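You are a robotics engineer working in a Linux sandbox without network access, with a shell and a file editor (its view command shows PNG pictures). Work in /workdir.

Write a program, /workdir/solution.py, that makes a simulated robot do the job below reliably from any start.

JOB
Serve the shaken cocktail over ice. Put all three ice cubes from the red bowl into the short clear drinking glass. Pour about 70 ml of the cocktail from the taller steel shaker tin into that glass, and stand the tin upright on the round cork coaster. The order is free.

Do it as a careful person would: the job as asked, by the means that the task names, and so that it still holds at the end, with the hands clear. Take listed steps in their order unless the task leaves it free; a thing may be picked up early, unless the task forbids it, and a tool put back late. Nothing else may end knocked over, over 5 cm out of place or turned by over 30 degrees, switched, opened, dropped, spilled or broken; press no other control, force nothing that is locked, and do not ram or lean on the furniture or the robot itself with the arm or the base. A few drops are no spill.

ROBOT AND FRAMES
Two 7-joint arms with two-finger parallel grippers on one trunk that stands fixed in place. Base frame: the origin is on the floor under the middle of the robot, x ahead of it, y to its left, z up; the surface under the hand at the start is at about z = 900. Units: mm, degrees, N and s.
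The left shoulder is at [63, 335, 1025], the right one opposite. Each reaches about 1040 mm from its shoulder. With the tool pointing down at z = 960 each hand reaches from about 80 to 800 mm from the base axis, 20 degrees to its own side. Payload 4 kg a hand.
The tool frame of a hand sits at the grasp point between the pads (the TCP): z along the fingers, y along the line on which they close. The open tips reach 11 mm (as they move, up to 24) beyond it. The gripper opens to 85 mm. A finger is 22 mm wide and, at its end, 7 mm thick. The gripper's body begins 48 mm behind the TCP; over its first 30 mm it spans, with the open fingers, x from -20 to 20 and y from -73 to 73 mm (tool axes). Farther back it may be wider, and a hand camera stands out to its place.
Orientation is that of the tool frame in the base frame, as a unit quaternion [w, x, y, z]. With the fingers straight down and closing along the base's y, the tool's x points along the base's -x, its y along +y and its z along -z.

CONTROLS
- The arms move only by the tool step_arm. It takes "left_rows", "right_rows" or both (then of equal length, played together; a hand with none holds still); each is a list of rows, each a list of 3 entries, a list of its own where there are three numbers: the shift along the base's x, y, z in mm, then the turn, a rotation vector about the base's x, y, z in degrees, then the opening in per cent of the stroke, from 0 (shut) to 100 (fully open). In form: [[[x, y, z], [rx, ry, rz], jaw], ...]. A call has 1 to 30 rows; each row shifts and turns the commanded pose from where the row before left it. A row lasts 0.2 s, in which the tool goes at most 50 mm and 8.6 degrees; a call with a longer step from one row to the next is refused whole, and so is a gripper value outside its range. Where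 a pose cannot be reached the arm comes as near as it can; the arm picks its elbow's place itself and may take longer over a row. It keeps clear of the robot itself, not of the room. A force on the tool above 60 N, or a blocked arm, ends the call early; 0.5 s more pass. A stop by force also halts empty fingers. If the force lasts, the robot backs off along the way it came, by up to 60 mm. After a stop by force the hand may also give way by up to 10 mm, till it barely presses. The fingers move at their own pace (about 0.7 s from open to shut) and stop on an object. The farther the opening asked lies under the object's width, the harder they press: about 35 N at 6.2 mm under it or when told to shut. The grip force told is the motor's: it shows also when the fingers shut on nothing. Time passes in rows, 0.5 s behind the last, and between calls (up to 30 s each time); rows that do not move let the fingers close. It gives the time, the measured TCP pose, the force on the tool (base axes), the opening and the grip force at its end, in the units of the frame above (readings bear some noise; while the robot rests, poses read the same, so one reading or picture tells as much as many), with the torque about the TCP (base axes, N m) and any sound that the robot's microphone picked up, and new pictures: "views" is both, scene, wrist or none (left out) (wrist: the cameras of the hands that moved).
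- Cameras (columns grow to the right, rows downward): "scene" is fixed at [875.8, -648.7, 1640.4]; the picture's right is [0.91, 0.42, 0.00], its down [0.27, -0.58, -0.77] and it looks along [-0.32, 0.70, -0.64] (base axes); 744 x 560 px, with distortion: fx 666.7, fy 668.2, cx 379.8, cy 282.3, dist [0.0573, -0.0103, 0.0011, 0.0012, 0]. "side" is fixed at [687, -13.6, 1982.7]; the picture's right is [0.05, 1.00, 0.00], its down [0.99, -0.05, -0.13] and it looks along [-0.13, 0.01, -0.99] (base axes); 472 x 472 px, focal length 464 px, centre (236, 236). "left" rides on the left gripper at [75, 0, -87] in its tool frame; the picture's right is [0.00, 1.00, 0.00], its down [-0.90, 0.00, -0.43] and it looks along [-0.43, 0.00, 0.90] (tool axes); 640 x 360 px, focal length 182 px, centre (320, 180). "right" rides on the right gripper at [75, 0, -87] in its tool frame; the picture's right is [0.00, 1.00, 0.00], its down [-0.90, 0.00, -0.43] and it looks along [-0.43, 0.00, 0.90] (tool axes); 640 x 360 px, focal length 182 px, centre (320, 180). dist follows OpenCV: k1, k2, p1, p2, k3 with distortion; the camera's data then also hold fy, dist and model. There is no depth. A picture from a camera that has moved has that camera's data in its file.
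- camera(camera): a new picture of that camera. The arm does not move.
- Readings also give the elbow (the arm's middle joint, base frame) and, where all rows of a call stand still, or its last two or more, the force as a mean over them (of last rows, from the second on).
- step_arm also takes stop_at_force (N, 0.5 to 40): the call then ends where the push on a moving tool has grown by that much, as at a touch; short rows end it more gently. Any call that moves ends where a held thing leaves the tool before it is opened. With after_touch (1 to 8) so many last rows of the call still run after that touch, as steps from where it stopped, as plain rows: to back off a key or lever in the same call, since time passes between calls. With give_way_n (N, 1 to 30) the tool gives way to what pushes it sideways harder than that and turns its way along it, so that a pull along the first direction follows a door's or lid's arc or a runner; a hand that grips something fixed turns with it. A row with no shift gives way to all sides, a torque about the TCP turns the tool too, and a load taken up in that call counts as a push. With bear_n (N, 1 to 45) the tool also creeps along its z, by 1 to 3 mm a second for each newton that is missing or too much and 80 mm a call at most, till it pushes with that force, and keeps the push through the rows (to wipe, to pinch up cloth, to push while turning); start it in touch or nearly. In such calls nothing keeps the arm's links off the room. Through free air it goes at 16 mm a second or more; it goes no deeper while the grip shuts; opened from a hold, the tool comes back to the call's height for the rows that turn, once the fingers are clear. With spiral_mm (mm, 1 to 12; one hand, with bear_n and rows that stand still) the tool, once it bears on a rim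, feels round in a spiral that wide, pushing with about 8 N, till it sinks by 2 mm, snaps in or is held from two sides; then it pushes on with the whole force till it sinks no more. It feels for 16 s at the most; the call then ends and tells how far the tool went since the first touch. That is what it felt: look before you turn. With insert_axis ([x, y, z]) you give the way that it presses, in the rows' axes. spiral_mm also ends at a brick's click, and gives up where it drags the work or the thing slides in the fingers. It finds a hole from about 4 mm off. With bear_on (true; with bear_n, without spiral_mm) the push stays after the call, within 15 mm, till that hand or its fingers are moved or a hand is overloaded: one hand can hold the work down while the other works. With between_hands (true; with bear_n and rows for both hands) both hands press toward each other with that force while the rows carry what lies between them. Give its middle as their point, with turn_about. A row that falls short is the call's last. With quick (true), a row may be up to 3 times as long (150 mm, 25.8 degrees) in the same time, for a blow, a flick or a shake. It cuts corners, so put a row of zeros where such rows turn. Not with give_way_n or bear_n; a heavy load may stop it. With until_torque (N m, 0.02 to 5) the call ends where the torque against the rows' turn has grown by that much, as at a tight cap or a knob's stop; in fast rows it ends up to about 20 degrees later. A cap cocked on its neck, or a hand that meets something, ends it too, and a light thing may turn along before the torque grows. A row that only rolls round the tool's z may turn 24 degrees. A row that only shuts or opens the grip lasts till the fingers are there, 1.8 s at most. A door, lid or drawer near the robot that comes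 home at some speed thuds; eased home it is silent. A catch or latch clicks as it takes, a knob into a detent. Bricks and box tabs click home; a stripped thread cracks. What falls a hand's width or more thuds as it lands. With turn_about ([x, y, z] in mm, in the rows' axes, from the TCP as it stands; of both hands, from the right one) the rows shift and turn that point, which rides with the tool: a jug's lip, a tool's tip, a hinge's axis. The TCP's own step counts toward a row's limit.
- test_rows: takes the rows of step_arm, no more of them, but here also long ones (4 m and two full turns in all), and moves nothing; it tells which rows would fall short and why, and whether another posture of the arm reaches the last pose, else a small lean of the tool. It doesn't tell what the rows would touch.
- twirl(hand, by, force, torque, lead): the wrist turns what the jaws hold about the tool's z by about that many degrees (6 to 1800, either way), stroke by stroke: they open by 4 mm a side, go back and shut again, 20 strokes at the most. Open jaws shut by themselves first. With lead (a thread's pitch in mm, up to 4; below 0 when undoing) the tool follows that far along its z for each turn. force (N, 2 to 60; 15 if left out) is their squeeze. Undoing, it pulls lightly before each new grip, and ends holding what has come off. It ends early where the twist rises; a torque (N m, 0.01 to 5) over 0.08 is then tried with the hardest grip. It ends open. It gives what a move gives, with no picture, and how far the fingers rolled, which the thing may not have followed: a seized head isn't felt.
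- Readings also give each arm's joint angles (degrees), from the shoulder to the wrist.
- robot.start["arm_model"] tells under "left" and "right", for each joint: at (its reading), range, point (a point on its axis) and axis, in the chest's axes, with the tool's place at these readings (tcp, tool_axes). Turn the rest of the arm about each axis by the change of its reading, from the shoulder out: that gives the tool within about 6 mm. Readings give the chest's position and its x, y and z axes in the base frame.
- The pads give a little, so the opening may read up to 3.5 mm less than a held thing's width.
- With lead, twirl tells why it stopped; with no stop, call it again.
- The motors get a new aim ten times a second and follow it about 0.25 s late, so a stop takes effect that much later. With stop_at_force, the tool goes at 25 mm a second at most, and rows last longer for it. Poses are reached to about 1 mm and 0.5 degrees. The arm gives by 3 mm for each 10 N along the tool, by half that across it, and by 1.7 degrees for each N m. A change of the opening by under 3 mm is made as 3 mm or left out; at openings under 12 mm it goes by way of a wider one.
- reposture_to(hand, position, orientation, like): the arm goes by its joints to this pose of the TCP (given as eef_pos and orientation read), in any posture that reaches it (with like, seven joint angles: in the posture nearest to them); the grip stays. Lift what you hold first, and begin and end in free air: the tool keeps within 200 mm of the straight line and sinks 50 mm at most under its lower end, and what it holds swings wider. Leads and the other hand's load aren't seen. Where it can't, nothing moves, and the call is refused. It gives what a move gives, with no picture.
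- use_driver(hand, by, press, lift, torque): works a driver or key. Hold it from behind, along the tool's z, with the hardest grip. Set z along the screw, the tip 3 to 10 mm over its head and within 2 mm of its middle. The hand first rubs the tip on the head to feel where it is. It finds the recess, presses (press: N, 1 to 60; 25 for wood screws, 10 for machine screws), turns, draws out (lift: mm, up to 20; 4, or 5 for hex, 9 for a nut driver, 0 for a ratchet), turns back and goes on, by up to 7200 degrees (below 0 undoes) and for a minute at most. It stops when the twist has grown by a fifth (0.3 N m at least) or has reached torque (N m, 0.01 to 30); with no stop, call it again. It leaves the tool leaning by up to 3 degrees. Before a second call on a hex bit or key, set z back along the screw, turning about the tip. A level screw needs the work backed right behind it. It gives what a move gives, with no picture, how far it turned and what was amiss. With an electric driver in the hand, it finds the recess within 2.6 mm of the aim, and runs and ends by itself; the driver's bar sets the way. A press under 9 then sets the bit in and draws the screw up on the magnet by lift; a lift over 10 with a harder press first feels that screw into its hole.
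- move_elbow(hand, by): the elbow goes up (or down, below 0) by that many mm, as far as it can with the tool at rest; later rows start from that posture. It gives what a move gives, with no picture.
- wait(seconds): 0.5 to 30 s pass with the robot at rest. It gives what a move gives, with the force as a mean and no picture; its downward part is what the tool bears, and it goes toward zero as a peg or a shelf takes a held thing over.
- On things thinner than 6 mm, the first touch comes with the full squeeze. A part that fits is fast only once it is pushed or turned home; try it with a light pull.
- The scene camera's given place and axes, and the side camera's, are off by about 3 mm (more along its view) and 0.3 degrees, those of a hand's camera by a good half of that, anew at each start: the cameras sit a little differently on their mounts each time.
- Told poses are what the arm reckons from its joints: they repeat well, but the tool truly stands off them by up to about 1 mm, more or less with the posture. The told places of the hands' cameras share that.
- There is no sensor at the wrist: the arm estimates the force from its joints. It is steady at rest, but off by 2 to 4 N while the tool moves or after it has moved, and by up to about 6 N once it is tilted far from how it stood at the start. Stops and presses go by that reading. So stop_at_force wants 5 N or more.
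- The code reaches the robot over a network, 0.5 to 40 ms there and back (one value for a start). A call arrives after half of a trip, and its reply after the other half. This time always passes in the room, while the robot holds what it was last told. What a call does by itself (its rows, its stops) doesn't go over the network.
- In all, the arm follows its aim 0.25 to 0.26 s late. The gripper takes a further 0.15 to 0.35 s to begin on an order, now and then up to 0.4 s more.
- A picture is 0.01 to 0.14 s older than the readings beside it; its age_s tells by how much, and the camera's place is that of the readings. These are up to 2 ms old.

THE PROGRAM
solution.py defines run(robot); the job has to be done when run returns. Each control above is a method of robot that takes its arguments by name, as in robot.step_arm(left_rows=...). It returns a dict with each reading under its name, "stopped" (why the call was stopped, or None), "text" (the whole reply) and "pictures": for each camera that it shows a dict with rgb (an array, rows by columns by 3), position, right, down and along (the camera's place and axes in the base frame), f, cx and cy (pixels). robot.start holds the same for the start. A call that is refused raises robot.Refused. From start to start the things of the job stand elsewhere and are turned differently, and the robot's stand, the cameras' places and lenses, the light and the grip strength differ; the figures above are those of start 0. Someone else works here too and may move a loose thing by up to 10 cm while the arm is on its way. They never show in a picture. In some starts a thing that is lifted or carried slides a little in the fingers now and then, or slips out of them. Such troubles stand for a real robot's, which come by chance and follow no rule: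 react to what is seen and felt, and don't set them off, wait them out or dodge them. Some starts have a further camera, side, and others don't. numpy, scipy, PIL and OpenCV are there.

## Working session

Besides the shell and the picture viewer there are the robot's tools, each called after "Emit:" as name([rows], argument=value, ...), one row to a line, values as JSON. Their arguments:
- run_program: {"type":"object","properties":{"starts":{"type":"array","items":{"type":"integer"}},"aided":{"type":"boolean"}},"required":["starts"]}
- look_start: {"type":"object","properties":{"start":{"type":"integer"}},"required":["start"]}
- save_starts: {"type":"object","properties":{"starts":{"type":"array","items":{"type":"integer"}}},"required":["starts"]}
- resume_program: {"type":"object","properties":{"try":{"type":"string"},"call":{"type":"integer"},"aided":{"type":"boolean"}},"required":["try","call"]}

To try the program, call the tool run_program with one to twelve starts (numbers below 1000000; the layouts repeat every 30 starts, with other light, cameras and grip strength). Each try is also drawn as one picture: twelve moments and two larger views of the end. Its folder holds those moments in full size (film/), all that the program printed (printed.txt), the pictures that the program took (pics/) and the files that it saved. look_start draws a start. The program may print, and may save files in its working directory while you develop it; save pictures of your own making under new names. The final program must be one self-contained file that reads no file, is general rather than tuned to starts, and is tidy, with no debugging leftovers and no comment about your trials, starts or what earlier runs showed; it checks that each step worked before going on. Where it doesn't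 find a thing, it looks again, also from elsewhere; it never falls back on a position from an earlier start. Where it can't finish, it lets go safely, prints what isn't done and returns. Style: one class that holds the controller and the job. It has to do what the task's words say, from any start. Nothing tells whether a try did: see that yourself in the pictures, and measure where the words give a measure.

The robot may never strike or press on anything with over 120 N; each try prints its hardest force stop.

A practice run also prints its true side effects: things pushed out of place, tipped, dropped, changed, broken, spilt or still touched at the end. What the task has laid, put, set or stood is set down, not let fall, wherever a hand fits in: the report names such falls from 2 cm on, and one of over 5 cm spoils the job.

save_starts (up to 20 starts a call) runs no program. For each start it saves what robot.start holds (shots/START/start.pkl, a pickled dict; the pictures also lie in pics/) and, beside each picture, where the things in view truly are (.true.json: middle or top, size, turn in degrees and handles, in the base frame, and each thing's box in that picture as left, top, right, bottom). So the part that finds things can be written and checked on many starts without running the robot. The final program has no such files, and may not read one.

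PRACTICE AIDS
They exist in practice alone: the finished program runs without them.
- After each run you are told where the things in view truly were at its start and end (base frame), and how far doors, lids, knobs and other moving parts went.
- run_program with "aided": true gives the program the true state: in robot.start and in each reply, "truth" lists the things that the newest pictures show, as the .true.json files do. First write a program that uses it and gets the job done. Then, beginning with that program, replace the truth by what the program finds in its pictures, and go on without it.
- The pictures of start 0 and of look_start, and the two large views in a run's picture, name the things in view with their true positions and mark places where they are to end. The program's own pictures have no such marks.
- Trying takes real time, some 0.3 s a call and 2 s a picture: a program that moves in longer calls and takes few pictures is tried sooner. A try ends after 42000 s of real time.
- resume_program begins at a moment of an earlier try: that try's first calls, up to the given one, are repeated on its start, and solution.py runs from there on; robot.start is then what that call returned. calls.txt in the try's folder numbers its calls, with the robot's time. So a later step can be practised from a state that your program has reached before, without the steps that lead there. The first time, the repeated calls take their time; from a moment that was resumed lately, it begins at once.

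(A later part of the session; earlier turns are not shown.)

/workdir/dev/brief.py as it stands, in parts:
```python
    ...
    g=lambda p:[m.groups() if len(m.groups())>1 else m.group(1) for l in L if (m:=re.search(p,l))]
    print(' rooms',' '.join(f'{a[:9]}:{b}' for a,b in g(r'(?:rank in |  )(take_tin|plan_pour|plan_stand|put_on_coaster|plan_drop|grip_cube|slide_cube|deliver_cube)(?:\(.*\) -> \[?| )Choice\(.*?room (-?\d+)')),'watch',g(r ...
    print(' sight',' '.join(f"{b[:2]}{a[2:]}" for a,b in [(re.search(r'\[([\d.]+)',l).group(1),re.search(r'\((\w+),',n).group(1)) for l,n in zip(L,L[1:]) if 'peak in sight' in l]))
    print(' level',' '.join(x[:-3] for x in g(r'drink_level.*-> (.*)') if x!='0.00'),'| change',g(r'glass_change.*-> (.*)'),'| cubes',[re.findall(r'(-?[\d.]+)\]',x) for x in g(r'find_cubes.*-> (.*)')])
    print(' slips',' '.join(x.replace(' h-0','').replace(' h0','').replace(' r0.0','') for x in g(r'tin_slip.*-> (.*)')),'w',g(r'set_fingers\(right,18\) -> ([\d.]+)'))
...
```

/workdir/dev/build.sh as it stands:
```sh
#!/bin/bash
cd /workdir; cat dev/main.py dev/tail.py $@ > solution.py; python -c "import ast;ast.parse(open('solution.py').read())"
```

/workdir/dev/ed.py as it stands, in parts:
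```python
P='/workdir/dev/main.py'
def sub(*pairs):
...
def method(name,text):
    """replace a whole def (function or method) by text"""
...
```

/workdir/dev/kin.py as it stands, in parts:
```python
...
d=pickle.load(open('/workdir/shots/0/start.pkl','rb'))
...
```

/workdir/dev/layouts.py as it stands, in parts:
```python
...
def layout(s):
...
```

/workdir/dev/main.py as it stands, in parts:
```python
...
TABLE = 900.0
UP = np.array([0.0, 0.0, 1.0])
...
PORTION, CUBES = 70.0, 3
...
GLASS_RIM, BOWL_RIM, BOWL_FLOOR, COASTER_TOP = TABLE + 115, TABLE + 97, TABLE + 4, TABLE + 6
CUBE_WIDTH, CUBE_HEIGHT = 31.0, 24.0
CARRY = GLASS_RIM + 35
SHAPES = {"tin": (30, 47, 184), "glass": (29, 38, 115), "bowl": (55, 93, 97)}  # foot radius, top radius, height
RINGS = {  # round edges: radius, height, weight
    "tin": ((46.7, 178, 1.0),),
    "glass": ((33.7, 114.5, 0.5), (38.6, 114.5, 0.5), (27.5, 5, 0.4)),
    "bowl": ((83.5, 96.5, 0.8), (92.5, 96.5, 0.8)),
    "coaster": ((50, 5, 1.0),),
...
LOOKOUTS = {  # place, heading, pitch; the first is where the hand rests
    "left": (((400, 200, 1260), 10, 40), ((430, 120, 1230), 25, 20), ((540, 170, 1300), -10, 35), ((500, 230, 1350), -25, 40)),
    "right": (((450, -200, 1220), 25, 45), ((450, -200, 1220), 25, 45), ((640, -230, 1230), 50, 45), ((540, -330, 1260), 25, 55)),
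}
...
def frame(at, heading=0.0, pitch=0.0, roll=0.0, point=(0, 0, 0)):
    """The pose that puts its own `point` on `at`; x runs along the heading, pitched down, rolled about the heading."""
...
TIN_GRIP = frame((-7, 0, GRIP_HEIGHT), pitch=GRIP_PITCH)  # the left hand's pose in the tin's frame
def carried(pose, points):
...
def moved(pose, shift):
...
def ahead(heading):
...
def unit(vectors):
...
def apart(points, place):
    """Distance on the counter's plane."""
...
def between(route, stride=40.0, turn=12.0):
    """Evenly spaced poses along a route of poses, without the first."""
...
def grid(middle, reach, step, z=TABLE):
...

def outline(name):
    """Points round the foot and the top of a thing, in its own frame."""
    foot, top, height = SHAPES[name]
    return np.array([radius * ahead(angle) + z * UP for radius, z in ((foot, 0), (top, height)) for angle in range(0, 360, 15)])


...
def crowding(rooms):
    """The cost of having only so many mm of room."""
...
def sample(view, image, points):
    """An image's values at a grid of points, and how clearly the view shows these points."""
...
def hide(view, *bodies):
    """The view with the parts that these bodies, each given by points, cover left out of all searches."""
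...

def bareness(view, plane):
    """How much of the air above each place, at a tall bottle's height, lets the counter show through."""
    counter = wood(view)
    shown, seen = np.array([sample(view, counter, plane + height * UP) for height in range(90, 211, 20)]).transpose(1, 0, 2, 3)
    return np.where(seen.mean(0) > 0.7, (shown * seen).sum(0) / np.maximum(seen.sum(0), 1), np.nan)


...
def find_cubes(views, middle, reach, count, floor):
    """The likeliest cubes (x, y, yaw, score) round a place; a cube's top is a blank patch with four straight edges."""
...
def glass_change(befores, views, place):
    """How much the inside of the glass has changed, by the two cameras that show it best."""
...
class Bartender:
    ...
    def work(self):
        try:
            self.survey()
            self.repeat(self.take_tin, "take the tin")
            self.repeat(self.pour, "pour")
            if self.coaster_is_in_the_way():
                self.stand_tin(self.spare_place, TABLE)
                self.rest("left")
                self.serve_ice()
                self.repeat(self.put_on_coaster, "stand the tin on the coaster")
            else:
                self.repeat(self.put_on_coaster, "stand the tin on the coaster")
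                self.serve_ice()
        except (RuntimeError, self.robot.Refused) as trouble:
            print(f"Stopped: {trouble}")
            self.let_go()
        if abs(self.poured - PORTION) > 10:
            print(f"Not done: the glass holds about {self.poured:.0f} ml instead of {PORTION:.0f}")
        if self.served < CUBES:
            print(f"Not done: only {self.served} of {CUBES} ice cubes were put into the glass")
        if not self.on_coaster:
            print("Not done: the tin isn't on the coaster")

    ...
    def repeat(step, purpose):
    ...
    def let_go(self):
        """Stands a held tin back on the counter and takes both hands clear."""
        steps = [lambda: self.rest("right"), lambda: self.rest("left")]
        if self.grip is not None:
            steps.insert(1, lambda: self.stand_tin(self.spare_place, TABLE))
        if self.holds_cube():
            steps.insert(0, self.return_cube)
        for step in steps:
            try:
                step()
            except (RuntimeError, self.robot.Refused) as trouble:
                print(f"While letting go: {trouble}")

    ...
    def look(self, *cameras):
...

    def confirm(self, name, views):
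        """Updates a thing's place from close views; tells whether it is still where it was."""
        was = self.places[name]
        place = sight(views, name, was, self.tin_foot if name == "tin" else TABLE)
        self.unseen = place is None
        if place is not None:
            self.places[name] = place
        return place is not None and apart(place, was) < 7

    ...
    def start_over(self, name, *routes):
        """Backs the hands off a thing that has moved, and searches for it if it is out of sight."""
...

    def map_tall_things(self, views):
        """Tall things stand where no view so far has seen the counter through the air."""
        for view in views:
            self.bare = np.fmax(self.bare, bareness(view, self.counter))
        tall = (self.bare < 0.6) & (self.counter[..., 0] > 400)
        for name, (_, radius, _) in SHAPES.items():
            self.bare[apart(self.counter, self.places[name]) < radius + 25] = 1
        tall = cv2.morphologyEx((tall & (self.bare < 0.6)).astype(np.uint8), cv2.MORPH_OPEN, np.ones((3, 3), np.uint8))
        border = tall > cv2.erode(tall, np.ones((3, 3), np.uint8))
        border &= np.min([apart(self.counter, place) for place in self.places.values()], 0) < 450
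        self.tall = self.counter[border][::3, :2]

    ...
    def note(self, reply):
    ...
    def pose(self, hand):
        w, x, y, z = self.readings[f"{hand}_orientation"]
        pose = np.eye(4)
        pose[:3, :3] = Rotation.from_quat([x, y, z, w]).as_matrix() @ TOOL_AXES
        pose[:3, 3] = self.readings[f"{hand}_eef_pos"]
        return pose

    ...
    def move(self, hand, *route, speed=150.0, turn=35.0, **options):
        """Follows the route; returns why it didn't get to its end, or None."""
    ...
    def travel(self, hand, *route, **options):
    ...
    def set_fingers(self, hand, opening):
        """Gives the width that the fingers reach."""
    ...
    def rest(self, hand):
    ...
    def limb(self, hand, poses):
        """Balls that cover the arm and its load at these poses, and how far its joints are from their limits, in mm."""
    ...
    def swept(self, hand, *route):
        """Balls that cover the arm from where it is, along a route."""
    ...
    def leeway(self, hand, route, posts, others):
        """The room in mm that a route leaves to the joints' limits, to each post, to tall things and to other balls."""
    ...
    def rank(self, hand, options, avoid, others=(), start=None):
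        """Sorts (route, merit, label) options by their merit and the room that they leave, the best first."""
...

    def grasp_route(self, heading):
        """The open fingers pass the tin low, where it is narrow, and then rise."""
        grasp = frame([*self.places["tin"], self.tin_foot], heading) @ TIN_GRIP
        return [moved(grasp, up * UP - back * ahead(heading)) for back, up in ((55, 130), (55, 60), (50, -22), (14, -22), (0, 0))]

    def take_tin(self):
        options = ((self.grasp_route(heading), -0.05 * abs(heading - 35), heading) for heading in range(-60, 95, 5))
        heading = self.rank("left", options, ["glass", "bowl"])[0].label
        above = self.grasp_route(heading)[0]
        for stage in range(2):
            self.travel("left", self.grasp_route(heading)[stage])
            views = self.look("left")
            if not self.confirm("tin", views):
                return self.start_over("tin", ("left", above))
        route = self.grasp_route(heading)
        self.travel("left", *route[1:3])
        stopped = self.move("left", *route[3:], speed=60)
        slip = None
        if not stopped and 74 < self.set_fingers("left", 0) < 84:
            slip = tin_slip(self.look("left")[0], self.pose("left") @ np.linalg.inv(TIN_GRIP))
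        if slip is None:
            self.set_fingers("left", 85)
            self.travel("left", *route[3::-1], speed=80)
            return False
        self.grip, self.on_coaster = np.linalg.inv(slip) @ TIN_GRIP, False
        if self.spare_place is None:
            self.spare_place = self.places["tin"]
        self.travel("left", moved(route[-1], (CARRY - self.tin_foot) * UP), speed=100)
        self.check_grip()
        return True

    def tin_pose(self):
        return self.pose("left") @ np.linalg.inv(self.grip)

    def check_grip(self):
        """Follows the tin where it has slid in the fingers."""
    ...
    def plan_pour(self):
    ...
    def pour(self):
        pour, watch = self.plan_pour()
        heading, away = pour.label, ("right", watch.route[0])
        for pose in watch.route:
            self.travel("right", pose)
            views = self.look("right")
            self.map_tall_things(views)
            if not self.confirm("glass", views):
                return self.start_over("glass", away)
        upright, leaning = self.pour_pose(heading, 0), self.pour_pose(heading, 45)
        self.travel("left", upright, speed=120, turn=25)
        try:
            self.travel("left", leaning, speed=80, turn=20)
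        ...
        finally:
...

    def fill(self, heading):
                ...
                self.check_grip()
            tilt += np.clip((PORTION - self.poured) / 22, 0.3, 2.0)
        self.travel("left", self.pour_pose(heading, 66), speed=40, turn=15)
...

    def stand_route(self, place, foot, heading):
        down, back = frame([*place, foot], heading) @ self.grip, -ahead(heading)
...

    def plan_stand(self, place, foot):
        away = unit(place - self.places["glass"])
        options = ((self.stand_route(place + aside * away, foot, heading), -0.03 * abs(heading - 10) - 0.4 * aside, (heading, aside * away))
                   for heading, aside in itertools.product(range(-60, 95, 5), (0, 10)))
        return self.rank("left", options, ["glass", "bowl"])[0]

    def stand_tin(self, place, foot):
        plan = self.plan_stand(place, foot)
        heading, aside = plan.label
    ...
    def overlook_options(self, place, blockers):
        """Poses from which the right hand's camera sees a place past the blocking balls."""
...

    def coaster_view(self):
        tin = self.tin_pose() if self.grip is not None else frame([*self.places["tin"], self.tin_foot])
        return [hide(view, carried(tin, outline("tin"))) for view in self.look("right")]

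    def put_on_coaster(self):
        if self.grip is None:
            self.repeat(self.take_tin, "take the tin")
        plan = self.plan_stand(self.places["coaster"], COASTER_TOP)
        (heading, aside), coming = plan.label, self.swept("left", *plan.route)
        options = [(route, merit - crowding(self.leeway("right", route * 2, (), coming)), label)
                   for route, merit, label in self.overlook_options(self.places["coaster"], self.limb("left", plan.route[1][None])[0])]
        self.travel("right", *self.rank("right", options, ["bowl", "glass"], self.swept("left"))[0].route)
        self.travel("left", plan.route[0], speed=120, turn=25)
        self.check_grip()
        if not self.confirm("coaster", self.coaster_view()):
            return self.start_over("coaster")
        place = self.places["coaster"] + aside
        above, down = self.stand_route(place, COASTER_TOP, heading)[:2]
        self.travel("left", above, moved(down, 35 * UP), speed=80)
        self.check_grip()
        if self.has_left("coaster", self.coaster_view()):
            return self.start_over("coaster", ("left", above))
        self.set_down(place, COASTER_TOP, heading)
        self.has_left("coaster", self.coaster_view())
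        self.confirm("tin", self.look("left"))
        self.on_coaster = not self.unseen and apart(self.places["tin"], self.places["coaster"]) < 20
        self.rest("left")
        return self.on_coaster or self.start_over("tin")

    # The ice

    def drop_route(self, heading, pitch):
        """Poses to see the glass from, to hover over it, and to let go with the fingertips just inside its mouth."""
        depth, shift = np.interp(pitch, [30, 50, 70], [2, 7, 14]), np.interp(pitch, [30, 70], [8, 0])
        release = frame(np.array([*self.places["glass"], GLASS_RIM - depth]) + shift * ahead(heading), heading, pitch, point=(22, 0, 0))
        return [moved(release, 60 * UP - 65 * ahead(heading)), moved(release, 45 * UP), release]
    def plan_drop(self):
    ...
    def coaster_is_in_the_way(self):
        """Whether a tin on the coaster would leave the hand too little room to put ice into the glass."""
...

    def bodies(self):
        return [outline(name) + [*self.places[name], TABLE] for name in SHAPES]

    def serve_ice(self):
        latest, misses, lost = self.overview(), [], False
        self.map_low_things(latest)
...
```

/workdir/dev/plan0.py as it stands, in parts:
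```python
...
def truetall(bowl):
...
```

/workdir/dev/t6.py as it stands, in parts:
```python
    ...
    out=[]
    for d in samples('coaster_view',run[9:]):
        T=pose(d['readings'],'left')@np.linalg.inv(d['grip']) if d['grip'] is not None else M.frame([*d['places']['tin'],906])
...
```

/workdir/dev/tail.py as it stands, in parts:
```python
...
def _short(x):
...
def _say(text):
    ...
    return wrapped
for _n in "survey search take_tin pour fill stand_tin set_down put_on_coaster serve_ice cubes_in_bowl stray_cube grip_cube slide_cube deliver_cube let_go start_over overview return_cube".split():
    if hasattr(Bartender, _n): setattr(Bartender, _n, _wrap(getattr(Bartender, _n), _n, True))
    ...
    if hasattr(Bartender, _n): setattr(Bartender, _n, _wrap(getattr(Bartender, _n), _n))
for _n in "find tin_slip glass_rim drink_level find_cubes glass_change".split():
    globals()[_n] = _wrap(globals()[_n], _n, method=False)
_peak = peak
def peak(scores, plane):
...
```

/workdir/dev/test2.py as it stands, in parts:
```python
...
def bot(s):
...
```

```bash
cd /workdir/dev; cat > e4.py <<'EOF'
from ed import *
sub('''CARRY = GLASS_RIM + 35
''','''CARRY = GLASS_RIM + 35
PASSAGES = {  # how far back and up the open hand is on its way to the tin; low down, the tin leaves the fingers more play
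    "low": ((55, 130), (55, 60), (50, -22), (14, -22), (0, 0)),
    "level": ((55, 130), (45, 55), (25, 8), (12, 2), (0, 0)),
}
''','''def outline(name):''','''def passage(grasp, heading, way):
    return [moved(grasp, up * UP - back * ahead(heading)) for back, up in PASSAGES[way]]


def outline(name):''',
'''def bareness(view, plane):''','''def same_cork(before, view, place):
    """Whether what a view shows of the coaster has the speckles of an earlier view from the same spot."""
    plane, grains = grid(place, 46, 1.5, COASTER_TOP), []
    for light in (before["tones"][..., 0], view["tones"][..., 0]):
        grain, seen = sample(view, np.tanh((light - cv2.GaussianBlur(light, (0, 0), 1.5)) / 0.02), plane)
        grains.append(grain[(seen > 0.9) & (apart(plane, place) < 46)])
    return len(grains[0]) < 200 or np.corrcoef(grains)[0, 1] > 0.35


def bareness(view, plane):''',
'''    def confirm(self, name, views):''','''    def confirm(self, name, views, within=7):''',
'''apart(place, was) < 7''','''apart(place, was) < within''',
'''            self.bare = np.fmax(self.bare, bareness(view, self.counter))''','''            self.bare = np.fmax(self.bare, bareness(hide(view, self.bodies()[0]), self.counter))''',
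'(PORTION - self.poured) / 22','(PORTION - self.poured) / 25',
'''        pour, watch = self.plan_pour()
        heading, away = pour.label, ("right", watch.route[0])
        for pose in watch.route:
            self.travel("right", pose)
            views = self.look("right")
''','''        for stage in (1, 2):
            pour, watch = self.plan_pour()
            heading, away = pour.label, ("right", watch.route[0])
            self.travel("right", *watch.route[:stage])
            views = self.look("right")
''')
method('bodies','')
method('tin_pose','''
    def tin_pose(self):
        return frame([*self.places["tin"], self.tin_foot]) if self.grip is None else self.pose("left") @ np.linalg.inv(self.grip)
''')
sub('''    def map_tall_things(self, views):''','''    def bodies(self):
        """The outlines of the tin, the glass and the bowl."""
        return [carried(self.tin_pose(), outline("tin")), *(outline(name) + [*self.places[name], TABLE] for name in ("glass", "bowl"))]

    def map_tall_things(self, views):''')
method('grasp_route','''
    def grasp_route(self, heading, way):
        return passage(frame([*self.places["tin"], self.tin_foot], heading) @ TIN_GRIP, heading, way)
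''')
sub('''        options = ((self.grasp_route(heading), -0.05 * abs(heading - 35), heading) for heading in range(-60, 95, 5))
        heading = self.rank("left", options, ["glass", "bowl"])[0].label
        above = self.grasp_route(heading)[0]
        for stage in range(2):
            self.travel("left", self.grasp_route(heading)[stage])
            views = self.look("left")
            if not self.confirm("tin", views):
                return self.start_over("tin", ("left", above))
        route = self.grasp_route(heading)
''','''        options = ((self.grasp_route(heading, way), 8 * (way == "low") - 0.05 * abs(heading - 35), (heading, way))
                   for heading, way in itertools.product(range(-60, 95, 5), PASSAGES))
        plan = self.rank("left", options, ["glass", "bowl"])[0]
        for pose in plan.route[:2]:
            self.travel("left", pose)
            if not self.confirm("tin", self.look("left")):
                return self.start_over("tin", ("left", plan.route[0]))
        route = self.grasp_route(*plan.label)
''')
method('stand_route','''
    def stand_route(self, place, foot, heading, way):
        """Poses to hold the tin over a place, to stand it there, and to leave it."""
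        down = frame([*place, foot], heading) @ self.grip
        return [moved(down, (CARRY - foot) * UP), *passage(down, heading, way)[::-1]]
''')
method('plan_stand','''
    def plan_stand(self, place, foot):
        away, options = unit(place - self.places["glass"]), []
        for heading, way, aside in itertools.product(range(-60, 95, 5), PASSAGES, (0, 8)):
            merit = 3 * (way == "low") - 0.03 * abs(heading - 10) - 0.6 * aside
            options.append((self.stand_route(place + aside * away, foot, heading, way), merit, (aside * away, heading, way)))
        return self.rank("left", options, ["glass", "bowl"])[0]
''')
method('stand_tin','''
    def park_tin(self):
        """Stands the tin back where it was taken from."""
        plan = self.plan_stand(self.spare_place, TABLE)
        aside, *manner = plan.label
        self.travel("left", plan.route[0], speed=120, turn=25)
        self.check_grip()
        self.touch_down(self.stand_route(self.spare_place + aside, TABLE, *manner)[1])
        self.leave_tin(TABLE, *manner)
''')
method('set_down','''
    def touch_down(self, down):
        self.travel("left", moved(down, 14 * UP), speed=60)
        if not self.move("left", moved(down, -14 * UP), speed=10, stop_at_force=6):
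            raise RuntimeError("the tin met nothing to stand on")

    def leave_tin(self, foot, heading, way):
        self.places["tin"], self.tin_foot, self.grip = self.tin_pose()[:2, 3], foot, None
        self.set_fingers("left", 85)
        route = passage(self.pose("left"), heading, way)
        self.travel("left", *route[-2::-1], speed=60)
''')
method('coaster_view','''
    def coaster_view(self):
        """The right hand's view without the tin and the left hand."""
        balls, corners = self.swept("left"), np.array(list(itertools.product((-0.7, 0.7), repeat=3)))
        hand = [ball[:3] + ball[3] * corners for ball in balls[apart(balls, self.pose("left")[:, 3]) < 160]]
        return hide(self.look("right")[0], self.bodies()[0], *hand)
''')
method('put_on_coaster','''
    def put_on_coaster(self):
        if self.grip is None:
            self.repeat(self.take_tin, "take the tin")
        coaster = self.places["coaster"]
        plan = self.plan_stand(coaster, COASTER_TOP)
        (aside, *manner), coming = plan.label, self.swept("left", *plan.route)
        options = [(route, merit - crowding(self.leeway("right", route * 2, (), coming)), label)
                   for route, merit, label in self.overlook_options(coaster, self.limb("left", plan.route[1][None])[0])]
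        self.travel("right", *self.rank("right", options, ["bowl", "glass"], self.swept("left"))[0].route)
        self.travel("left", plan.route[0], speed=120, turn=25)
        self.check_grip()
        uncovered = self.coaster_view()
        if not self.confirm("coaster", [uncovered], within=12):
            return self.start_over("coaster")
        coaster = self.places["coaster"] = (coaster + self.places["coaster"]) / 2
        above, down = self.stand_route(coaster + aside, COASTER_TOP, *manner)[:2]
        self.travel("left", above, moved(down, 35 * UP), speed=80)
        self.check_grip()
        stayed = same_cork(uncovered, self.coaster_view(), coaster)
        if stayed:
            self.touch_down(self.stand_route(coaster + aside, COASTER_TOP, *manner)[1])
            stayed = same_cork(uncovered, self.coaster_view(), coaster)
        if not stayed:
            return self.start_over("coaster", ("left", above))
        self.leave_tin(COASTER_TOP, *manner)
        self.confirm("tin", self.look("left"))
        self.on_coaster = not self.unseen and apart(self.places["tin"], coaster) < 14
        self.rest("left")
        return self.on_coaster or self.start_over("tin")
''')
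sub('''                self.stand_tin(self.spare_place, TABLE)
''','''                self.park_tin()
''','''steps.insert(1, lambda: self.stand_tin(self.spare_place, TABLE))''','''steps.insert(1, self.park_tin)''')
EOF
python e4.py; sed -i 's/stand_tin set_down/park_tin touch_down leave_tin/; s/find_cubes glass_change/find_cubes glass_change same_cork/' tail.py; python - <<'EOF'
s=open('/workdir/dev/tail.py').read()
s=s.replace('_peak = peak','''_corr = np.corrcoef
def _telling_corr(x):
    r = _corr(x); _say(f"  cork {r[0,1]:.2f} n {len(x[0])}"); return r
np.corrcoef = _telling_corr
_peak = peak''')
open('/workdir/dev/tail.py','w').write(s)
s=open('/workdir/dev/brief.py').read()
s=s.replace("'| change'","'| cork',g(r'  cork (.*)'),'| change'")
open('/workdir/dev/brief.py','w').write(s)
EOF
cat > t7.py <<'EOF'
# offline: planned clearances for all layouts, against the juicer too
from test2 import *
from plan0 import truetall
for s in range(30):
    b=bot(s); L=layout(s); b.places={k:L[k].astype(float) for k in('tin','glass','coaster','bowl')}; b.tall=truetall(L['bowl'])
    def at(h,P):
        x,y,z,w=M.Rotation.from_matrix(P[:3,:3]@M.TOOL_AXES).as_quat(); b.readings[h+'_orientation']=[w,x,y,z]; b.readings[h+'_eef_pos']=P[:3,3]
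    J=[(*(L['bowl']+[75,186]),70,982)]
    jr=lambda h,route:b.leeway(h,[b.pose(h),*route],J,())[2]
    at('left',M.frame(*M.LOOKOUTS['left'][1])); at('right',M.frame(*M.LOOKOUTS['right'][1]))
    o=((b.grasp_route(h,w),8*(w=='low')-0.05*abs(h-35),(h,w)) for h in range(-60,95,5) for w in M.PASSAGES); c=b.rank('left',o,['glass','bowl'])[0]
    out=f"{s:2d} grasp {c.label} {c.room:.0f} j{jr('left',c.route):.0f}"; at('left',M.moved(c.route[-1],150*M.UP)); b.grip=M.TIN_GRIP; b.spare_place=b.places['tin']
    p,w=b.plan_pour(); out+=f" | pour {p.label} {p.room:.0f} j{jr('left',p.route):.0f} watch {w.label} {w.room:.0f} j{jr('right',w.route):.0f}"; at('left',p.route[0]); at('right',w.route[0])
    way=b.coaster_is_in_the_way(); c=b.plan_stand(b.places['coaster'],906); out+=f" | stand {np.linalg.norm(c.label[0]):.0f} {c.label[1:]} {c.room:.0f} j{jr('left',c.route):.0f}"
    b.grip=None; b.places['tin']=b.spare_place if way else b.places['coaster']; d=b.plan_drop(); at('right',d.route[0]); out+=f" | park {int(way)} drop {d.label} {d.room:.0f} j{jr('right',d.route):.0f}"
    print(out.replace("'",""))
EOF
python t7.py
```

```text
 0 grasp (35, low) 107 j196 | pour 5 58 j140 watch (60, 25, 125, 1022) 45 j27 | stand 0 (10, low) 27 j52 | park 0 drop (50, 30) 26 j88
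 1 grasp (45, low) 23 j207 | pour 30 56 j148 watch (110, 25, 125, 1022) 70 j27 | stand 0 (45, low) 28 j47 | park 0 drop (60, 75) 55 j103
 2 grasp (35, low) 56 j156 | pour 5 50 j155 watch (80, 25, 125, 1022) 58 j27 | stand 0 (25, low) 33 j167 | park 0 drop (70, 40) 49 j101
 3 grasp (40, low) 32 j264 | pour -10 69 j120 watch (60, 25, 125, 1022) 66 j29 | stand 0 (40, level) 18 j40 | park 0 drop (30, 75) 65 j63
 4 grasp (35, low) 73 j191 | pour -20 58 j136 watch (90, 35, 125, 1022) 52 j28 | stand 0 (-20, low) 25 j166 | park 0 drop (30, 65) 60 j82
 5 grasp (35, low) 61 j176 | pour 5 69 j163 watch (70, 25, 125, 1022) 59 j27 | stand 0 (10, low) 26 j93 | park 0 drop (60, 35) 48 j106
 6 grasp (35, low) 69 j163 | pour 0 61 j116 watch (100, 25, 95, 1022) 55 j27 | stand 0 (45, low) 35 j16 | park 0 drop (40, 65) 66 j57
 7 grasp (40, low) 29 j196 | pour 60 28 j109 watch (110, 25, 125, 1022) 32 j34 | stand 0 (15, low) 19 j44 | park 0 drop (70, 55) 52 j170
 8 grasp (35, low) 102 j149 | pour 45 45 j146 watch (100, 25, 125, 1022) 35 j27 | stand 0 (30, level) 19 j65 | park 0 drop (30, 60) 75 j127
 9 grasp (35, low) 96 j132 | pour 0 85 j103 watch (90, 25, 125, 1022) 61 j27 | stand 0 (-15, low) 15 j148 | park 0 drop (30, 60) 65 j62
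10 grasp (35, low) 108 j122 | pour 0 95 j56 watch (70, 25, 125, 1022) 52 j29 | stand 0 (10, low) 59 j101 | park 0 drop (30, 50) 68 j73
11 grasp (35, low) 89 j150 | pour 0 61 j146 watch (80, 25, 125, 1022) 62 j27 | stand 8 (50, level) 6 j59 | park 0 drop (40, 50) 75 j90
12 grasp (35, low) 98 j184 | pour 10 54 j154 watch (60, 25, 125, 1022) 34 j32 | stand 0 (10, low) 25 j44 | park 1 drop (40, 30) 25 j124
13 grasp (35, low) 69 j229 | pour 40 37 j154 watch (100, 25, 125, 1022) 39 j27 | stand 0 (15, low) 19 j56 | park 0 drop (30, 65) 54 j124
14 grasp (35, low) 98 j120 | pour 0 71 j103 watch (80, 25, 125, 1022) 72 j27 | stand 0 (5, low) 30 j155 | park 0 drop (30, 50) 77 j81
15 grasp (35, low) 115 j26 | pour 0 70 j87 watch (70, 25, 125, 1022) 66 j47 | stand 0 (10, low) 32 j37 | park 0 drop (60, 35) 36 j86
16 grasp (35, low) 82 j219 | pour 45 32 j137 watch (90, 25, 125, 1022) 23 j27 | stand 0 (15, level) 24 j195 | park 0 drop (40, 55) 61 j123
17 grasp (35, low) 103 j137 | pour 0 65 j120 watch (70, 25, 125, 1022) 66 j27 | stand 0 (15, low) 34 j110 | park 0 drop (50, 45) 53 j75
18 grasp (35, low) 99 j151 | pour 5 66 j162 watch (70, 25, 125, 1022) 60 j27 | stand 0 (10, low) 23 j46 | park 1 drop (30, 40) 56 j123
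19 grasp (35, low) 59 j237 | pour 0 56 j67 watch (60, 25, 125, 1022) 52 j28 | stand 0 (10, low) 48 j97 | park 0 drop (30, 35) 47 j49
20 grasp (35, low) 85 j199 | pour 5 77 j130 watch (60, 25, 125, 1022) 45 j27 | stand 0 (10, low) 26 j45 | park 1 drop (20, 30) 52 j115
21 grasp (35, low) 93 j133 | pour -20 63 j124 watch (90, 35, 125, 1022) 43 j28 | stand 0 (-25, level) 18 j96 | park 0 drop (30, 65) 69 j70
22 grasp (40, low) 34 j183 | pour 0 72 j52 watch (80, 25, 125, 1022) 60 j45 | stand 0 (0, low) 52 j111 | park 0 drop (30, 60) 57 j83
23 grasp (35, low) 81 j169 | pour -15 58 j131 watch (70, 25, 125, 1022) 43 j33 | stand 0 (40, level) 33 j11 | park 0 drop (40, 60) 72 j77
24 grasp (35, low) 79 j228 | pour -5 77 j29 watch (60, 25, 125, 1055) 52 j71 | stand 0 (10, low) 57 j96 | park 0 drop (30, 45) 65 j66
25 grasp (40, low) 44 j228 | pour 0 67 j120 watch (80, 25, 125, 1022) 52 j27 | stand 0 (10, level) 32 j182 | park 0 drop (30, 50) 71 j74
26 grasp (35, low) 86 j186 | pour 0 58 j119 watch (60, 25, 125, 1022) 49 j44 | stand 0 (5, level) 38 j125 | park 0 drop (40, 65) 63 j62
27 grasp (35, low) 99 j106 | pour -5 56 j155 watch (90, 25, 125, 1022) 71 j27 | stand 8 (45, level) 7 j64 | park 0 drop (40, 65) 60 j105
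28 grasp (40, low) 48 j202 | pour 0 58 j55 watch (60, 25, 125, 1022) 54 j47 | stand 0 (10, low) 38 j47 | park 0 drop (30, 35) 54 j70
29 grasp (40, low) 52 j167 | pour 0 90 j48 watch (70, 25, 125, 1022) 66 j64 | stand 0 (10, low) 48 j89 | park 0 drop (30, 50) 77 j84
```

```bash
cd /workdir; cat > dev/drops.py <<'EOF'


_carry = Bartender.carry
_DROPPED = set()
def _dropping_carry(self, *route, speed=180):
    if len(route) == 2 and apart(self.pose("right")[:, 3], self.places["glass"]) > 200 and self.served not in _DROPPED:
        _DROPPED.add(self.served)
        rng = np.random.default_rng(int(self.places["glass"][0]) + self.served)
        poses = between([self.pose("right"), *route], 36, 8)
        k = int(len(poses) * ((0.05, 0.35, 0.6)[self.served] + 0.3 * rng.random()))
        rows = self.rows("right", poses[:k + 3])
        for row in rows[k:]: row[2] = 55
        self.note(self.robot.step_arm(right_rows=rows))
        _say(f"FORCED DROP at {_short(self.pose('right'))}")
        self.set_fingers("right", 18)
        return False
    return _carry(self, *route, speed=speed)
Bartender.carry = _dropping_carry
_look2 = Bartender.look
def _truth_look(self, *cameras):
    views = _look2(self, *cameras)
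    if "scene" in cameras:
        found = {}
        for c in cameras:
            if c in self.robot.start["pictures"] and c in ("scene", "right"):
                T = self.robot.camera(camera=c).get("truth") or []
                for t in (T.get("things", T) if isinstance(T, dict) else T):
                    if t["name"] == "ice cube": found[tuple(t["centre"])] = (t["yaw"], t.get("tilt"))
        _say(f"TRUE {found}")
    return views
Bartender.look = _truth_look
EOF
dev/build.sh dev/drops.py
```

```text
(no output)
```

Emit:
run_program(starts=[16,38,3,10], aided=true)

```text
start 16: the program ran to its end; ended at 619 s after 461 calls; force stops 0; side effects: none; picture: runs/028_start16/film.png
truly, at the start (base frame, mm): ice cube middle [629.0, -250.0, 916.0], turned 90.0 degrees; cocktail glass middle [666.0, 190.0, 958.0], turned 19.0 degrees; ice cube middle [658.0, -247.0, 916.0], turned 90.0 degrees; ice cube middle [598.0, -250.0, 917.0], turned 90.0 degrees; large shaker tin middle [421.0, 123.0, 989.0], turned -130.0 degrees; coaster middle [924.0, 286.0, 903.0], turned -30.0 degrees; rosemary sprig middle [453.0, 264.0, 904.0], turned -30.0 degrees; cocktail strainer middle [507.0, -115.0, 908.0], turned 116.0 degrees; rosemary sprig middle [464.0, 309.0, 922.0], turned 166.0 degrees; rosemary sprig middle [508.0, 249.0, 909.0], turned -11.0 degrees; rosemary sprig middle [448.0, 314.0, 904.0], turned -53.0 degrees; rosemary sprig middle [508.0, 307.0, 922.0], turned -100.0 degrees; rosemary sprig middle [486.0, 308.0, 913.0], turned 175.0 degrees; rosemary sprig middle [490.0, 304.0, 904.0], turned -54.0 degrees; rosemary sprig middle [482.0, 332.0, 911.0], turned 174.0 degrees; black pestle middle [407.0, -428.0, 946.0],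 turned 123.0 degrees
truly, at the end (base frame, mm): 
Not done: only 2 of 3 ice cubes were put into the glass
t=618.6 poured 69.4 served 2 coaster True side True

start 38: the program ran to its end; ended at 545 s after 482 calls; force stops 0; side effects: none; picture: runs/028_start38/film.png
truly, at the start (base frame, mm): ice cube middle [629.0, -300.0, 916.0], turned 90.0 degrees; cocktail glass middle [647.0, 137.0, 958.0], turned -150.0 degrees; ice cube middle [658.0, -297.0, 916.0], turned 90.0 degrees; ice cube middle [598.0, -300.0, 917.0], turned 90.0 degrees; large shaker tin middle [509.0, 83.0, 989.0], turned -97.0 degrees; coaster middle [820.0, 111.0, 903.0], turned 31.0 degrees; rosemary sprig middle [453.0, 214.0, 904.0], turned -30.0 degrees; rosemary sprig middle [464.0, 259.0, 922.0], turned 166.0 degrees; rosemary sprig middle [508.0, 199.0, 909.0], turned -11.0 degrees; rosemary sprig middle [448.0, 264.0, 904.0], turned -53.0 degrees; rosemary sprig middle [508.0, 257.0, 922.0], turned -100.0 degrees; rosemary sprig middle [486.0, 258.0, 913.0], turned 175.0 degrees; cocktail strainer middle [507.0, -165.0, 908.0], turned 116.0 degrees; rosemary sprig middle [490.0, 254.0, 904.0], turned -54.0 degrees; rosemary sprig middle [482.0, 282.0, 911.0], turned 174.0 degrees; rosemary sprig middle [534.0, 247.0, 904.0], turned -55.0 degrees
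truly, at the end (base frame, mm): ice cube middle [629.0, -300.0, 916.0], turned 90.0 degrees; cocktail glass middle [647.0, 137.0, 958.0], turned -150.0 degrees; ice cube middle [658.0, -297.0, 916.0], turned 90.0 degrees; ice cube middle [635.0, -147.0, 914.0], turned -106.0 degrees; large shaker tin middle [824.0, 112.0, 995.0], turned -97.0 degrees; coaster middle [820.0, 111.0, 903.0], turned 31.0 degrees; cocktail strainer middle [508.0, -169.0, 908.0], turned 113.0 degrees; red ice bowl middle [628.0, -297.0, 948.0], turned 90.0 degrees; twist-off cap middle [562.0, 478.0, 1124.0], turned 74.0 degrees; rosemary sprig middle [464.0, 259.0, 922.0], turned 166.0 degrees; rosemary sprig middle [508.0, 257.0, 922.0], turned -100.0 degrees; rosemary sprig middle [453.0, 214.0, 904.0], turned -30.0 degrees; whiskey bottle middle [603.0, 380.0, 1058.0], turned 68.0 degrees; rosemary sprig middle [486.0, 258.0, 913.0], turned 175.0 degrees; rosemary sprig middle [448.0, 264.0, 904.0], turned -53.0 degrees; rosemary sprig middle [482.0, 282.0, 911.0], turned 174.0 degrees
Not done: only 0 of 3 ice cubes were put into the glass
t=545.1 poured 69.4 served 0 coaster True side True

start 3: the program ran to its end; ended at 551 s after 438 calls; force stops 0; side effects: none; picture: runs/028_start3/film.png
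truly, at the start (base frame, mm): ice cube middle [579.0, -300.0, 916.0], turned 90.0 degrees; cocktail glass middle [606.0, 58.0, 958.0], turned 175.0 degrees; ice cube middle [608.0, -297.0, 916.0], turned 90.0 degrees; ice cube middle [548.0, -300.0, 917.0], turned 90.0 degrees; large shaker tin middle [338.0, 118.0, 989.0], turned 93.0 degrees; coaster middle [781.0, 100.0, 903.0], turned 25.0 degrees; rosemary sprig middle [414.0, 258.0, 922.0], turned 166.0 degrees; rosemary sprig middle [403.0, 214.0, 904.0], turned -30.0 degrees; rosemary sprig middle [458.0, 199.0, 909.0], turned -11.0 degrees; rosemary sprig middle [458.0, 257.0, 922.0], turned -100.0 degrees; rosemary sprig middle [437.0, 257.0, 913.0], turned 175.0 degrees; rosemary sprig middle [398.0, 264.0, 904.0], turned -53.0 degrees; cocktail strainer middle [457.0, -166.0, 908.0], turned 116.0 degrees; rosemary sprig middle [440.0, 253.0, 904.0], turned -54.0 degrees; rosemary sprig middle [432.0, 282.0, 911.0], turned 174.0 degrees; rosemary sprig middle [484.0, 247.0, 904.0], turned -55.0 degrees
truly, at the end (base frame, mm): cocktail glass middle [604.0, 56.0, 958.0], turned 177.0 degrees; ice cube middle [595.0, 49.0, 943.0], turned 40.0 degrees; ice cube middle [614.0, 59.0, 961.0], turned 1.0 degrees; large shaker tin middle [780.0, 98.0, 995.0], turned 93.0 degrees; coaster middle [781.0, 100.0, 903.0], turned 25.0 degrees; cocktail strainer middle [457.0, -166.0, 908.0], turned 116.0 degrees; red ice bowl middle [577.0, -299.0, 948.0], turned 91.0 degrees; twist-off cap middle [512.0, 478.0, 1124.0], turned 74.0 degrees; whiskey bottle middle [554.0, 380.0, 1058.0], turned 68.0 degrees; rosemary sprig middle [414.0, 258.0, 922.0], turned 166.0 degrees; rosemary sprig middle [458.0, 257.0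, 922.0], turned -100.0 degrees; rosemary sprig middle [437.0, 257.0, 913.0], turned 175.0 degrees; rosemary sprig middle [403.0, 214.0, 904.0], turned -30.0 degrees; rosemary sprig middle [458.0, 199.0, 909.0], turned -11.0 degrees; rosemary sprig middle [432.0, 282.0, 911.0], turned 174.0 degrees; rosemary sprig middle [398.0, 264.0, 904.0], turned -53.0 degrees
t=551.0 poured 72.9 served 3 coaster True side True

start 10: the program ran to its end; ended at 366 s after 263 calls; force stops 0; side effects: none; picture: runs/028_start10/film.png
truly, at the start (base frame, mm): ice cube middle [579.0, -250.0, 916.0], turned 90.0 degrees; cocktail glass middle [811.0, 11.0, 958.0], turned 177.0 degrees; ice cube middle [608.0, -247.0, 916.0], turned 90.0 degrees; ice cube middle [548.0, -250.0, 917.0], turned 90.0 degrees; large shaker tin middle [488.0, 128.0, 989.0], turned 170.0 degrees; coaster middle [777.0, 201.0, 903.0], turned 56.0 degrees; cocktail strainer middle [457.0, -116.0, 908.0], turned 116.0 degrees; black pestle middle [357.0, -428.0, 946.0], turned 123.0 degrees; rosemary sprig middle [403.0, 264.0, 904.0], turned -30.0 degrees; rosemary sprig middle [458.0, 249.0, 909.0], turned -11.0 degrees; rosemary sprig middle [341.0, -443.0, 934.0], turned 117.0 degrees; rosemary sprig middle [414.0, 308.0, 922.0], turned 166.0 degrees; rosemary sprig middle [458.0, 307.0, 922.0], turned -100.0 degrees; rosemary sprig middle [437.0, 307.0, 913.0], turned 175.0 degrees; red ice bowl middle [578.0, -247.0, 948.0], turned 90.0 degrees; rosemary sprig middle [398.0, 314.0, 904.0], turned -53.0 degrees
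truly, at the end (base frame, mm): ice cube middle [823.0, 13.0, 935.0], turned 100.0 degrees; cocktail glass middle [811.0, 11.0, 958.0], turned 177.0 degrees; ice cube middle [567.0, -254.0, 916.0], turned 179.0 degrees; ice cube middle [594.0, -221.0, 917.0], turned 147.0 degrees; large shaker tin middle [776.0, 203.0, 995.0], turned 143.0 degrees; coaster middle [777.0, 201.0, 903.0], turned 56.0 degrees; red ice bowl middle [577.0, -249.0, 948.0], turned 89.0 degrees; cocktail strainer middle [457.0, -116.0, 908.0], turned 116.0 degrees; rosemary sprig middle [414.0, 308.0, 922.0], turned 166.0 degrees; rosemary sprig middle [458.0, 307.0, 922.0], turned -100.0 degrees; rosemary sprig middle [458.0, 249.0, 909.0], turned -11.0 degrees; rosemary sprig middle [403.0, 264.0, 904.0], turned -30.0 degrees; whiskey bottle middle [554.0, 430.0, 1058.0], turned 68.0 degrees; rosemary sprig middle [437.0, 307.0, 913.0], turned 175.0 degrees; black pestle middle [357.0, -428.0, 946.0], turned 123.0 degrees; twist-off cap middle [512.0, 528.0, 1124.0], turned 74.0 degrees
Stopped: the right hand didn't get through: it fell short
Not done: only 1 of 3 ice cubes were put into the glass
t=366.2 poured 76.3 served 1 coaster True side True
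```

```bash
cd /workdir; cat > dev/ice.sh <<'EOF'
#!/bin/bash
for d in /workdir/runs/$1; do echo == $d; sed -n '/serve_ice()/,$p' $d/log.txt | grep "FORCED\|TRUE\|peak in stray\|find_cubes\|rank in grip\|rank in slide\|grip_cube ->\|deliver_cube ->\|glass_change\|set_fingers(right,18\|stopped\|fell short at\|let_go" | sed 's/find_cubes(.*) ->/cubes/; s/glass_change(.*) ->/change/; s/ at <.*F\[/ F[/; s/stopped in row.*: \(.\{25\}\).*F\[/stopped \1 F[/; s/\.0\([],)]\)/\1/g; s/rank in //; s/, /,/g' | awk '{k=$0; sub(/^ *[0-9.]+ +/,"",k); if (k ~ /^TRUE/) {if (k==t) next; t=k} print}' | cut -c1-${3:-150} | head -${2:-60}; done
EOF
chmod +x dev/ice.sh; dev/ice.sh '028_start38' 24; dev/ice.sh '028_start10' 50
```

```text
== /workdir/runs/028_start38
 131.2   TRUE {(629,-300,916): (90,0),(658,-297,916): (90,0),(598,-300,917): (90,0)}
 140.1   cubes [[629,-298,90,0.29],[599,-298,90,0.28],[658,-295,90,0.27]]
 140.1   grip_cube Choice(2.4,room 108,[[599,-298,90,0.28],0.00,90,44])
 150.1   set_fingers(right,18) -> 31.60 F[0.2,1.1,6.3] w31.6 
 150.1  grip_cube -> True
 153.5   FORCED DROP at <592,-130,1061.5 h13 p77.5 r1.9>
 155.2   set_fingers(right,18) -> 18.40 F[0.9,-0.4,0.5] w18.4 
 155.2  deliver_cube -> False
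 161.0   TRUE {(629,-300,916): (90,0),(658,-297,916): (90,0),(635,-147,914): (-106,94)}
 161.0  change 0.79
 169.8   cubes [[629,-298,90,0.28],[658,-295,90,0.24],[605,-298,90,0.04]]
 169.8     peak in stray_cube [5.61,[637,-147]]
 179.2   cubes [[635,-146,75,0.06]]
 179.2   grip_cube Choice(-80.1,room -15,[[635,-146,75,0.06],75.00,90,62])
 179.2  grip_cube -> False
 180.7   move(right,<657,-147,1130.0 h-0 p90.0 r-0.2>) -> it fell short F[0.2,0.7,-0.1] w62.4 
 194.8   cubes [[658,-295,90,0.28],[630,-298,90,0.25],[605,-298,90,0.04]]
 194.8     peak in stray_cube [5.65,[637,-147]]
 203.8   cubes [[635,-146,75,0.08]]
 203.8   grip_cube Choice(-103.2,room -15,[[635,-146,75,0.08],75.00,90,62])
 203.8  grip_cube -> False
 205.1   move(right,<658,-147,1130.0 h0 p90.1 r-0.2>) -> it fell short F[0.1,0.6,0.3] w62.4 
 219.0   cubes [[657,-296,97.5,0.27],[629,-298,90,0.26],[605,-299,90,0.04]]
 219.0     peak in stray_cube [3.66,[637,-147]]
== /workdir/runs/028_start10
 131.8   TRUE {(579,-250,916): (90,0),(608,-247,916): (90,0),(548,-250,917): (90,0)}
 140.7   cubes [[578,-250,90,0.29],[547,-249,90,0.29],[606,-247,90,0.25]]
 140.7   grip_cube Choice(4.7,room 149,[[547,-249,90,0.29],0.00,90,44])
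 150.9   set_fingers(right,18) -> 31.50 F[-1.6,0.2,9.5] w31.5 
 150.9  grip_cube -> True
 154.1   FORCED DROP at <689,-240,1057.7 h10 p77.1 r2.6>
 155.8   set_fingers(right,18) -> 18.40 F[-1.5,-0.1,0.8] w18.4 
 155.8  deliver_cube -> False
 162.8   TRUE {(554,-258,916): (109,0),(600,-263,916): (110,0),(591,-220,917): (145,0)}
 162.8  change 0.79
 171.7   cubes [[553,-258,105,0.26],[591,-220,142.5,0.23],[600,-264,105,0.22]]
 171.7   grip_cube Choice(9.6,room 146,[[553,-258,105,0.26],15.00,90,44])
 181.3   set_fingers(right,18) -> 31.50 F[-2.4,-2.5,6.3] w31.5 
 181.3  grip_cube -> True
 193.6  deliver_cube -> True
 200.7   TRUE {(823,13,935): (100,73),(600,-263,916): (110,0),(592,-224,917): (145,0)}
 200.7  change 2.82
 209.7   cubes [[590,-223,142.5,0.23],[599,-264,112.5,0.19]]
 209.7   grip_cube Choice(-3.1,room 118,[[599,-264,112.5,0.19],-67.50,90,68])
 220.5   set_fingers(right,18) -> 29.20 F[-2.6,0.3,9.4] w29.2 
 220.5  grip_cube -> True
 224.8   FORCED DROP at <750,-152,1070.1 h-4 p63.6 r8.1>
 226.4   set_fingers(right,18) -> 17.70 F[0.8,-1.6,-0.1] w17.7 
 226.4  deliver_cube -> False
 233.2   TRUE {(823,13,935): (100,73),(809,-166,912): (-172,0),(592,-224,917): (145,0)}
 233.2  change 0.78
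 242.1   cubes [[591,-224,142.5,0.21],[558,-242,67.5,0.03]]
 242.1     peak in stray_cube [5.17,[814,-162]]
 246.9   cubes [[809,-165,7.5,0.23]]
 246.9   grip_cube Choice(-60.2,room 20,[[809,-165,7.5,0.23],7.50,72,62])
 256.6   set_fingers(right,18) -> 29.20 F[-0.7,-2.4,6.8] w29.2 
 256.6    slide_cube Choice(-36,room 37,None)
 265.0  grip_cube -> False
 273.9   TRUE {(823,13,935): (100,73),(773,-381,912): (-172,0),(592,-224,917): (145,0)}
 282.8   cubes [[591,-224,142.5,0.21],[559,-242,60,0.03]]
 282.8     peak in stray_cube [4.99,[775,-381]]
 289.9   cubes [[774,-382,7.5,0.26]]
 289.9   grip_cube Choice(-52.2,room 47,[[774,-382,7.5,0.26],7.50,72,62])
 304.5   set_fingers(right,18) -> 29.20 F[-2.2,-1.5,6] w29.2 
 304.5    slide_cube Choice(-7.6,room 40,None)
 312.0  grip_cube -> False
 322.1   TRUE {(823,13,935): (100,73),(694,-528,912): (-173,0),(592,-224,917): (145,0)}
 330.9   cubes [[591,-223,142.5,0.23],[559,-241,60,0.03]]
 330.9     peak in stray_cube [5.42,[694,-528]]
 336.1   cubes [[695,-529,7.5,0.2]]
 336.1   grip_cube Choice(5.5,room 24,[[695,-529,7.5,0.2],7.50,90,62])
 346.2   set_fingers(right,18) -> 29.20 F[-1,0.4,8] w29.2 
 346.2  grip_cube -> True
 348.0   move(right,<696,-530,1050.0 h7 p89.8 r-0.1>,speed=120,turn=40) -> it fell short F[-0.2,-1.4,0.7] w29.2 
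 349.5 let_go()
```

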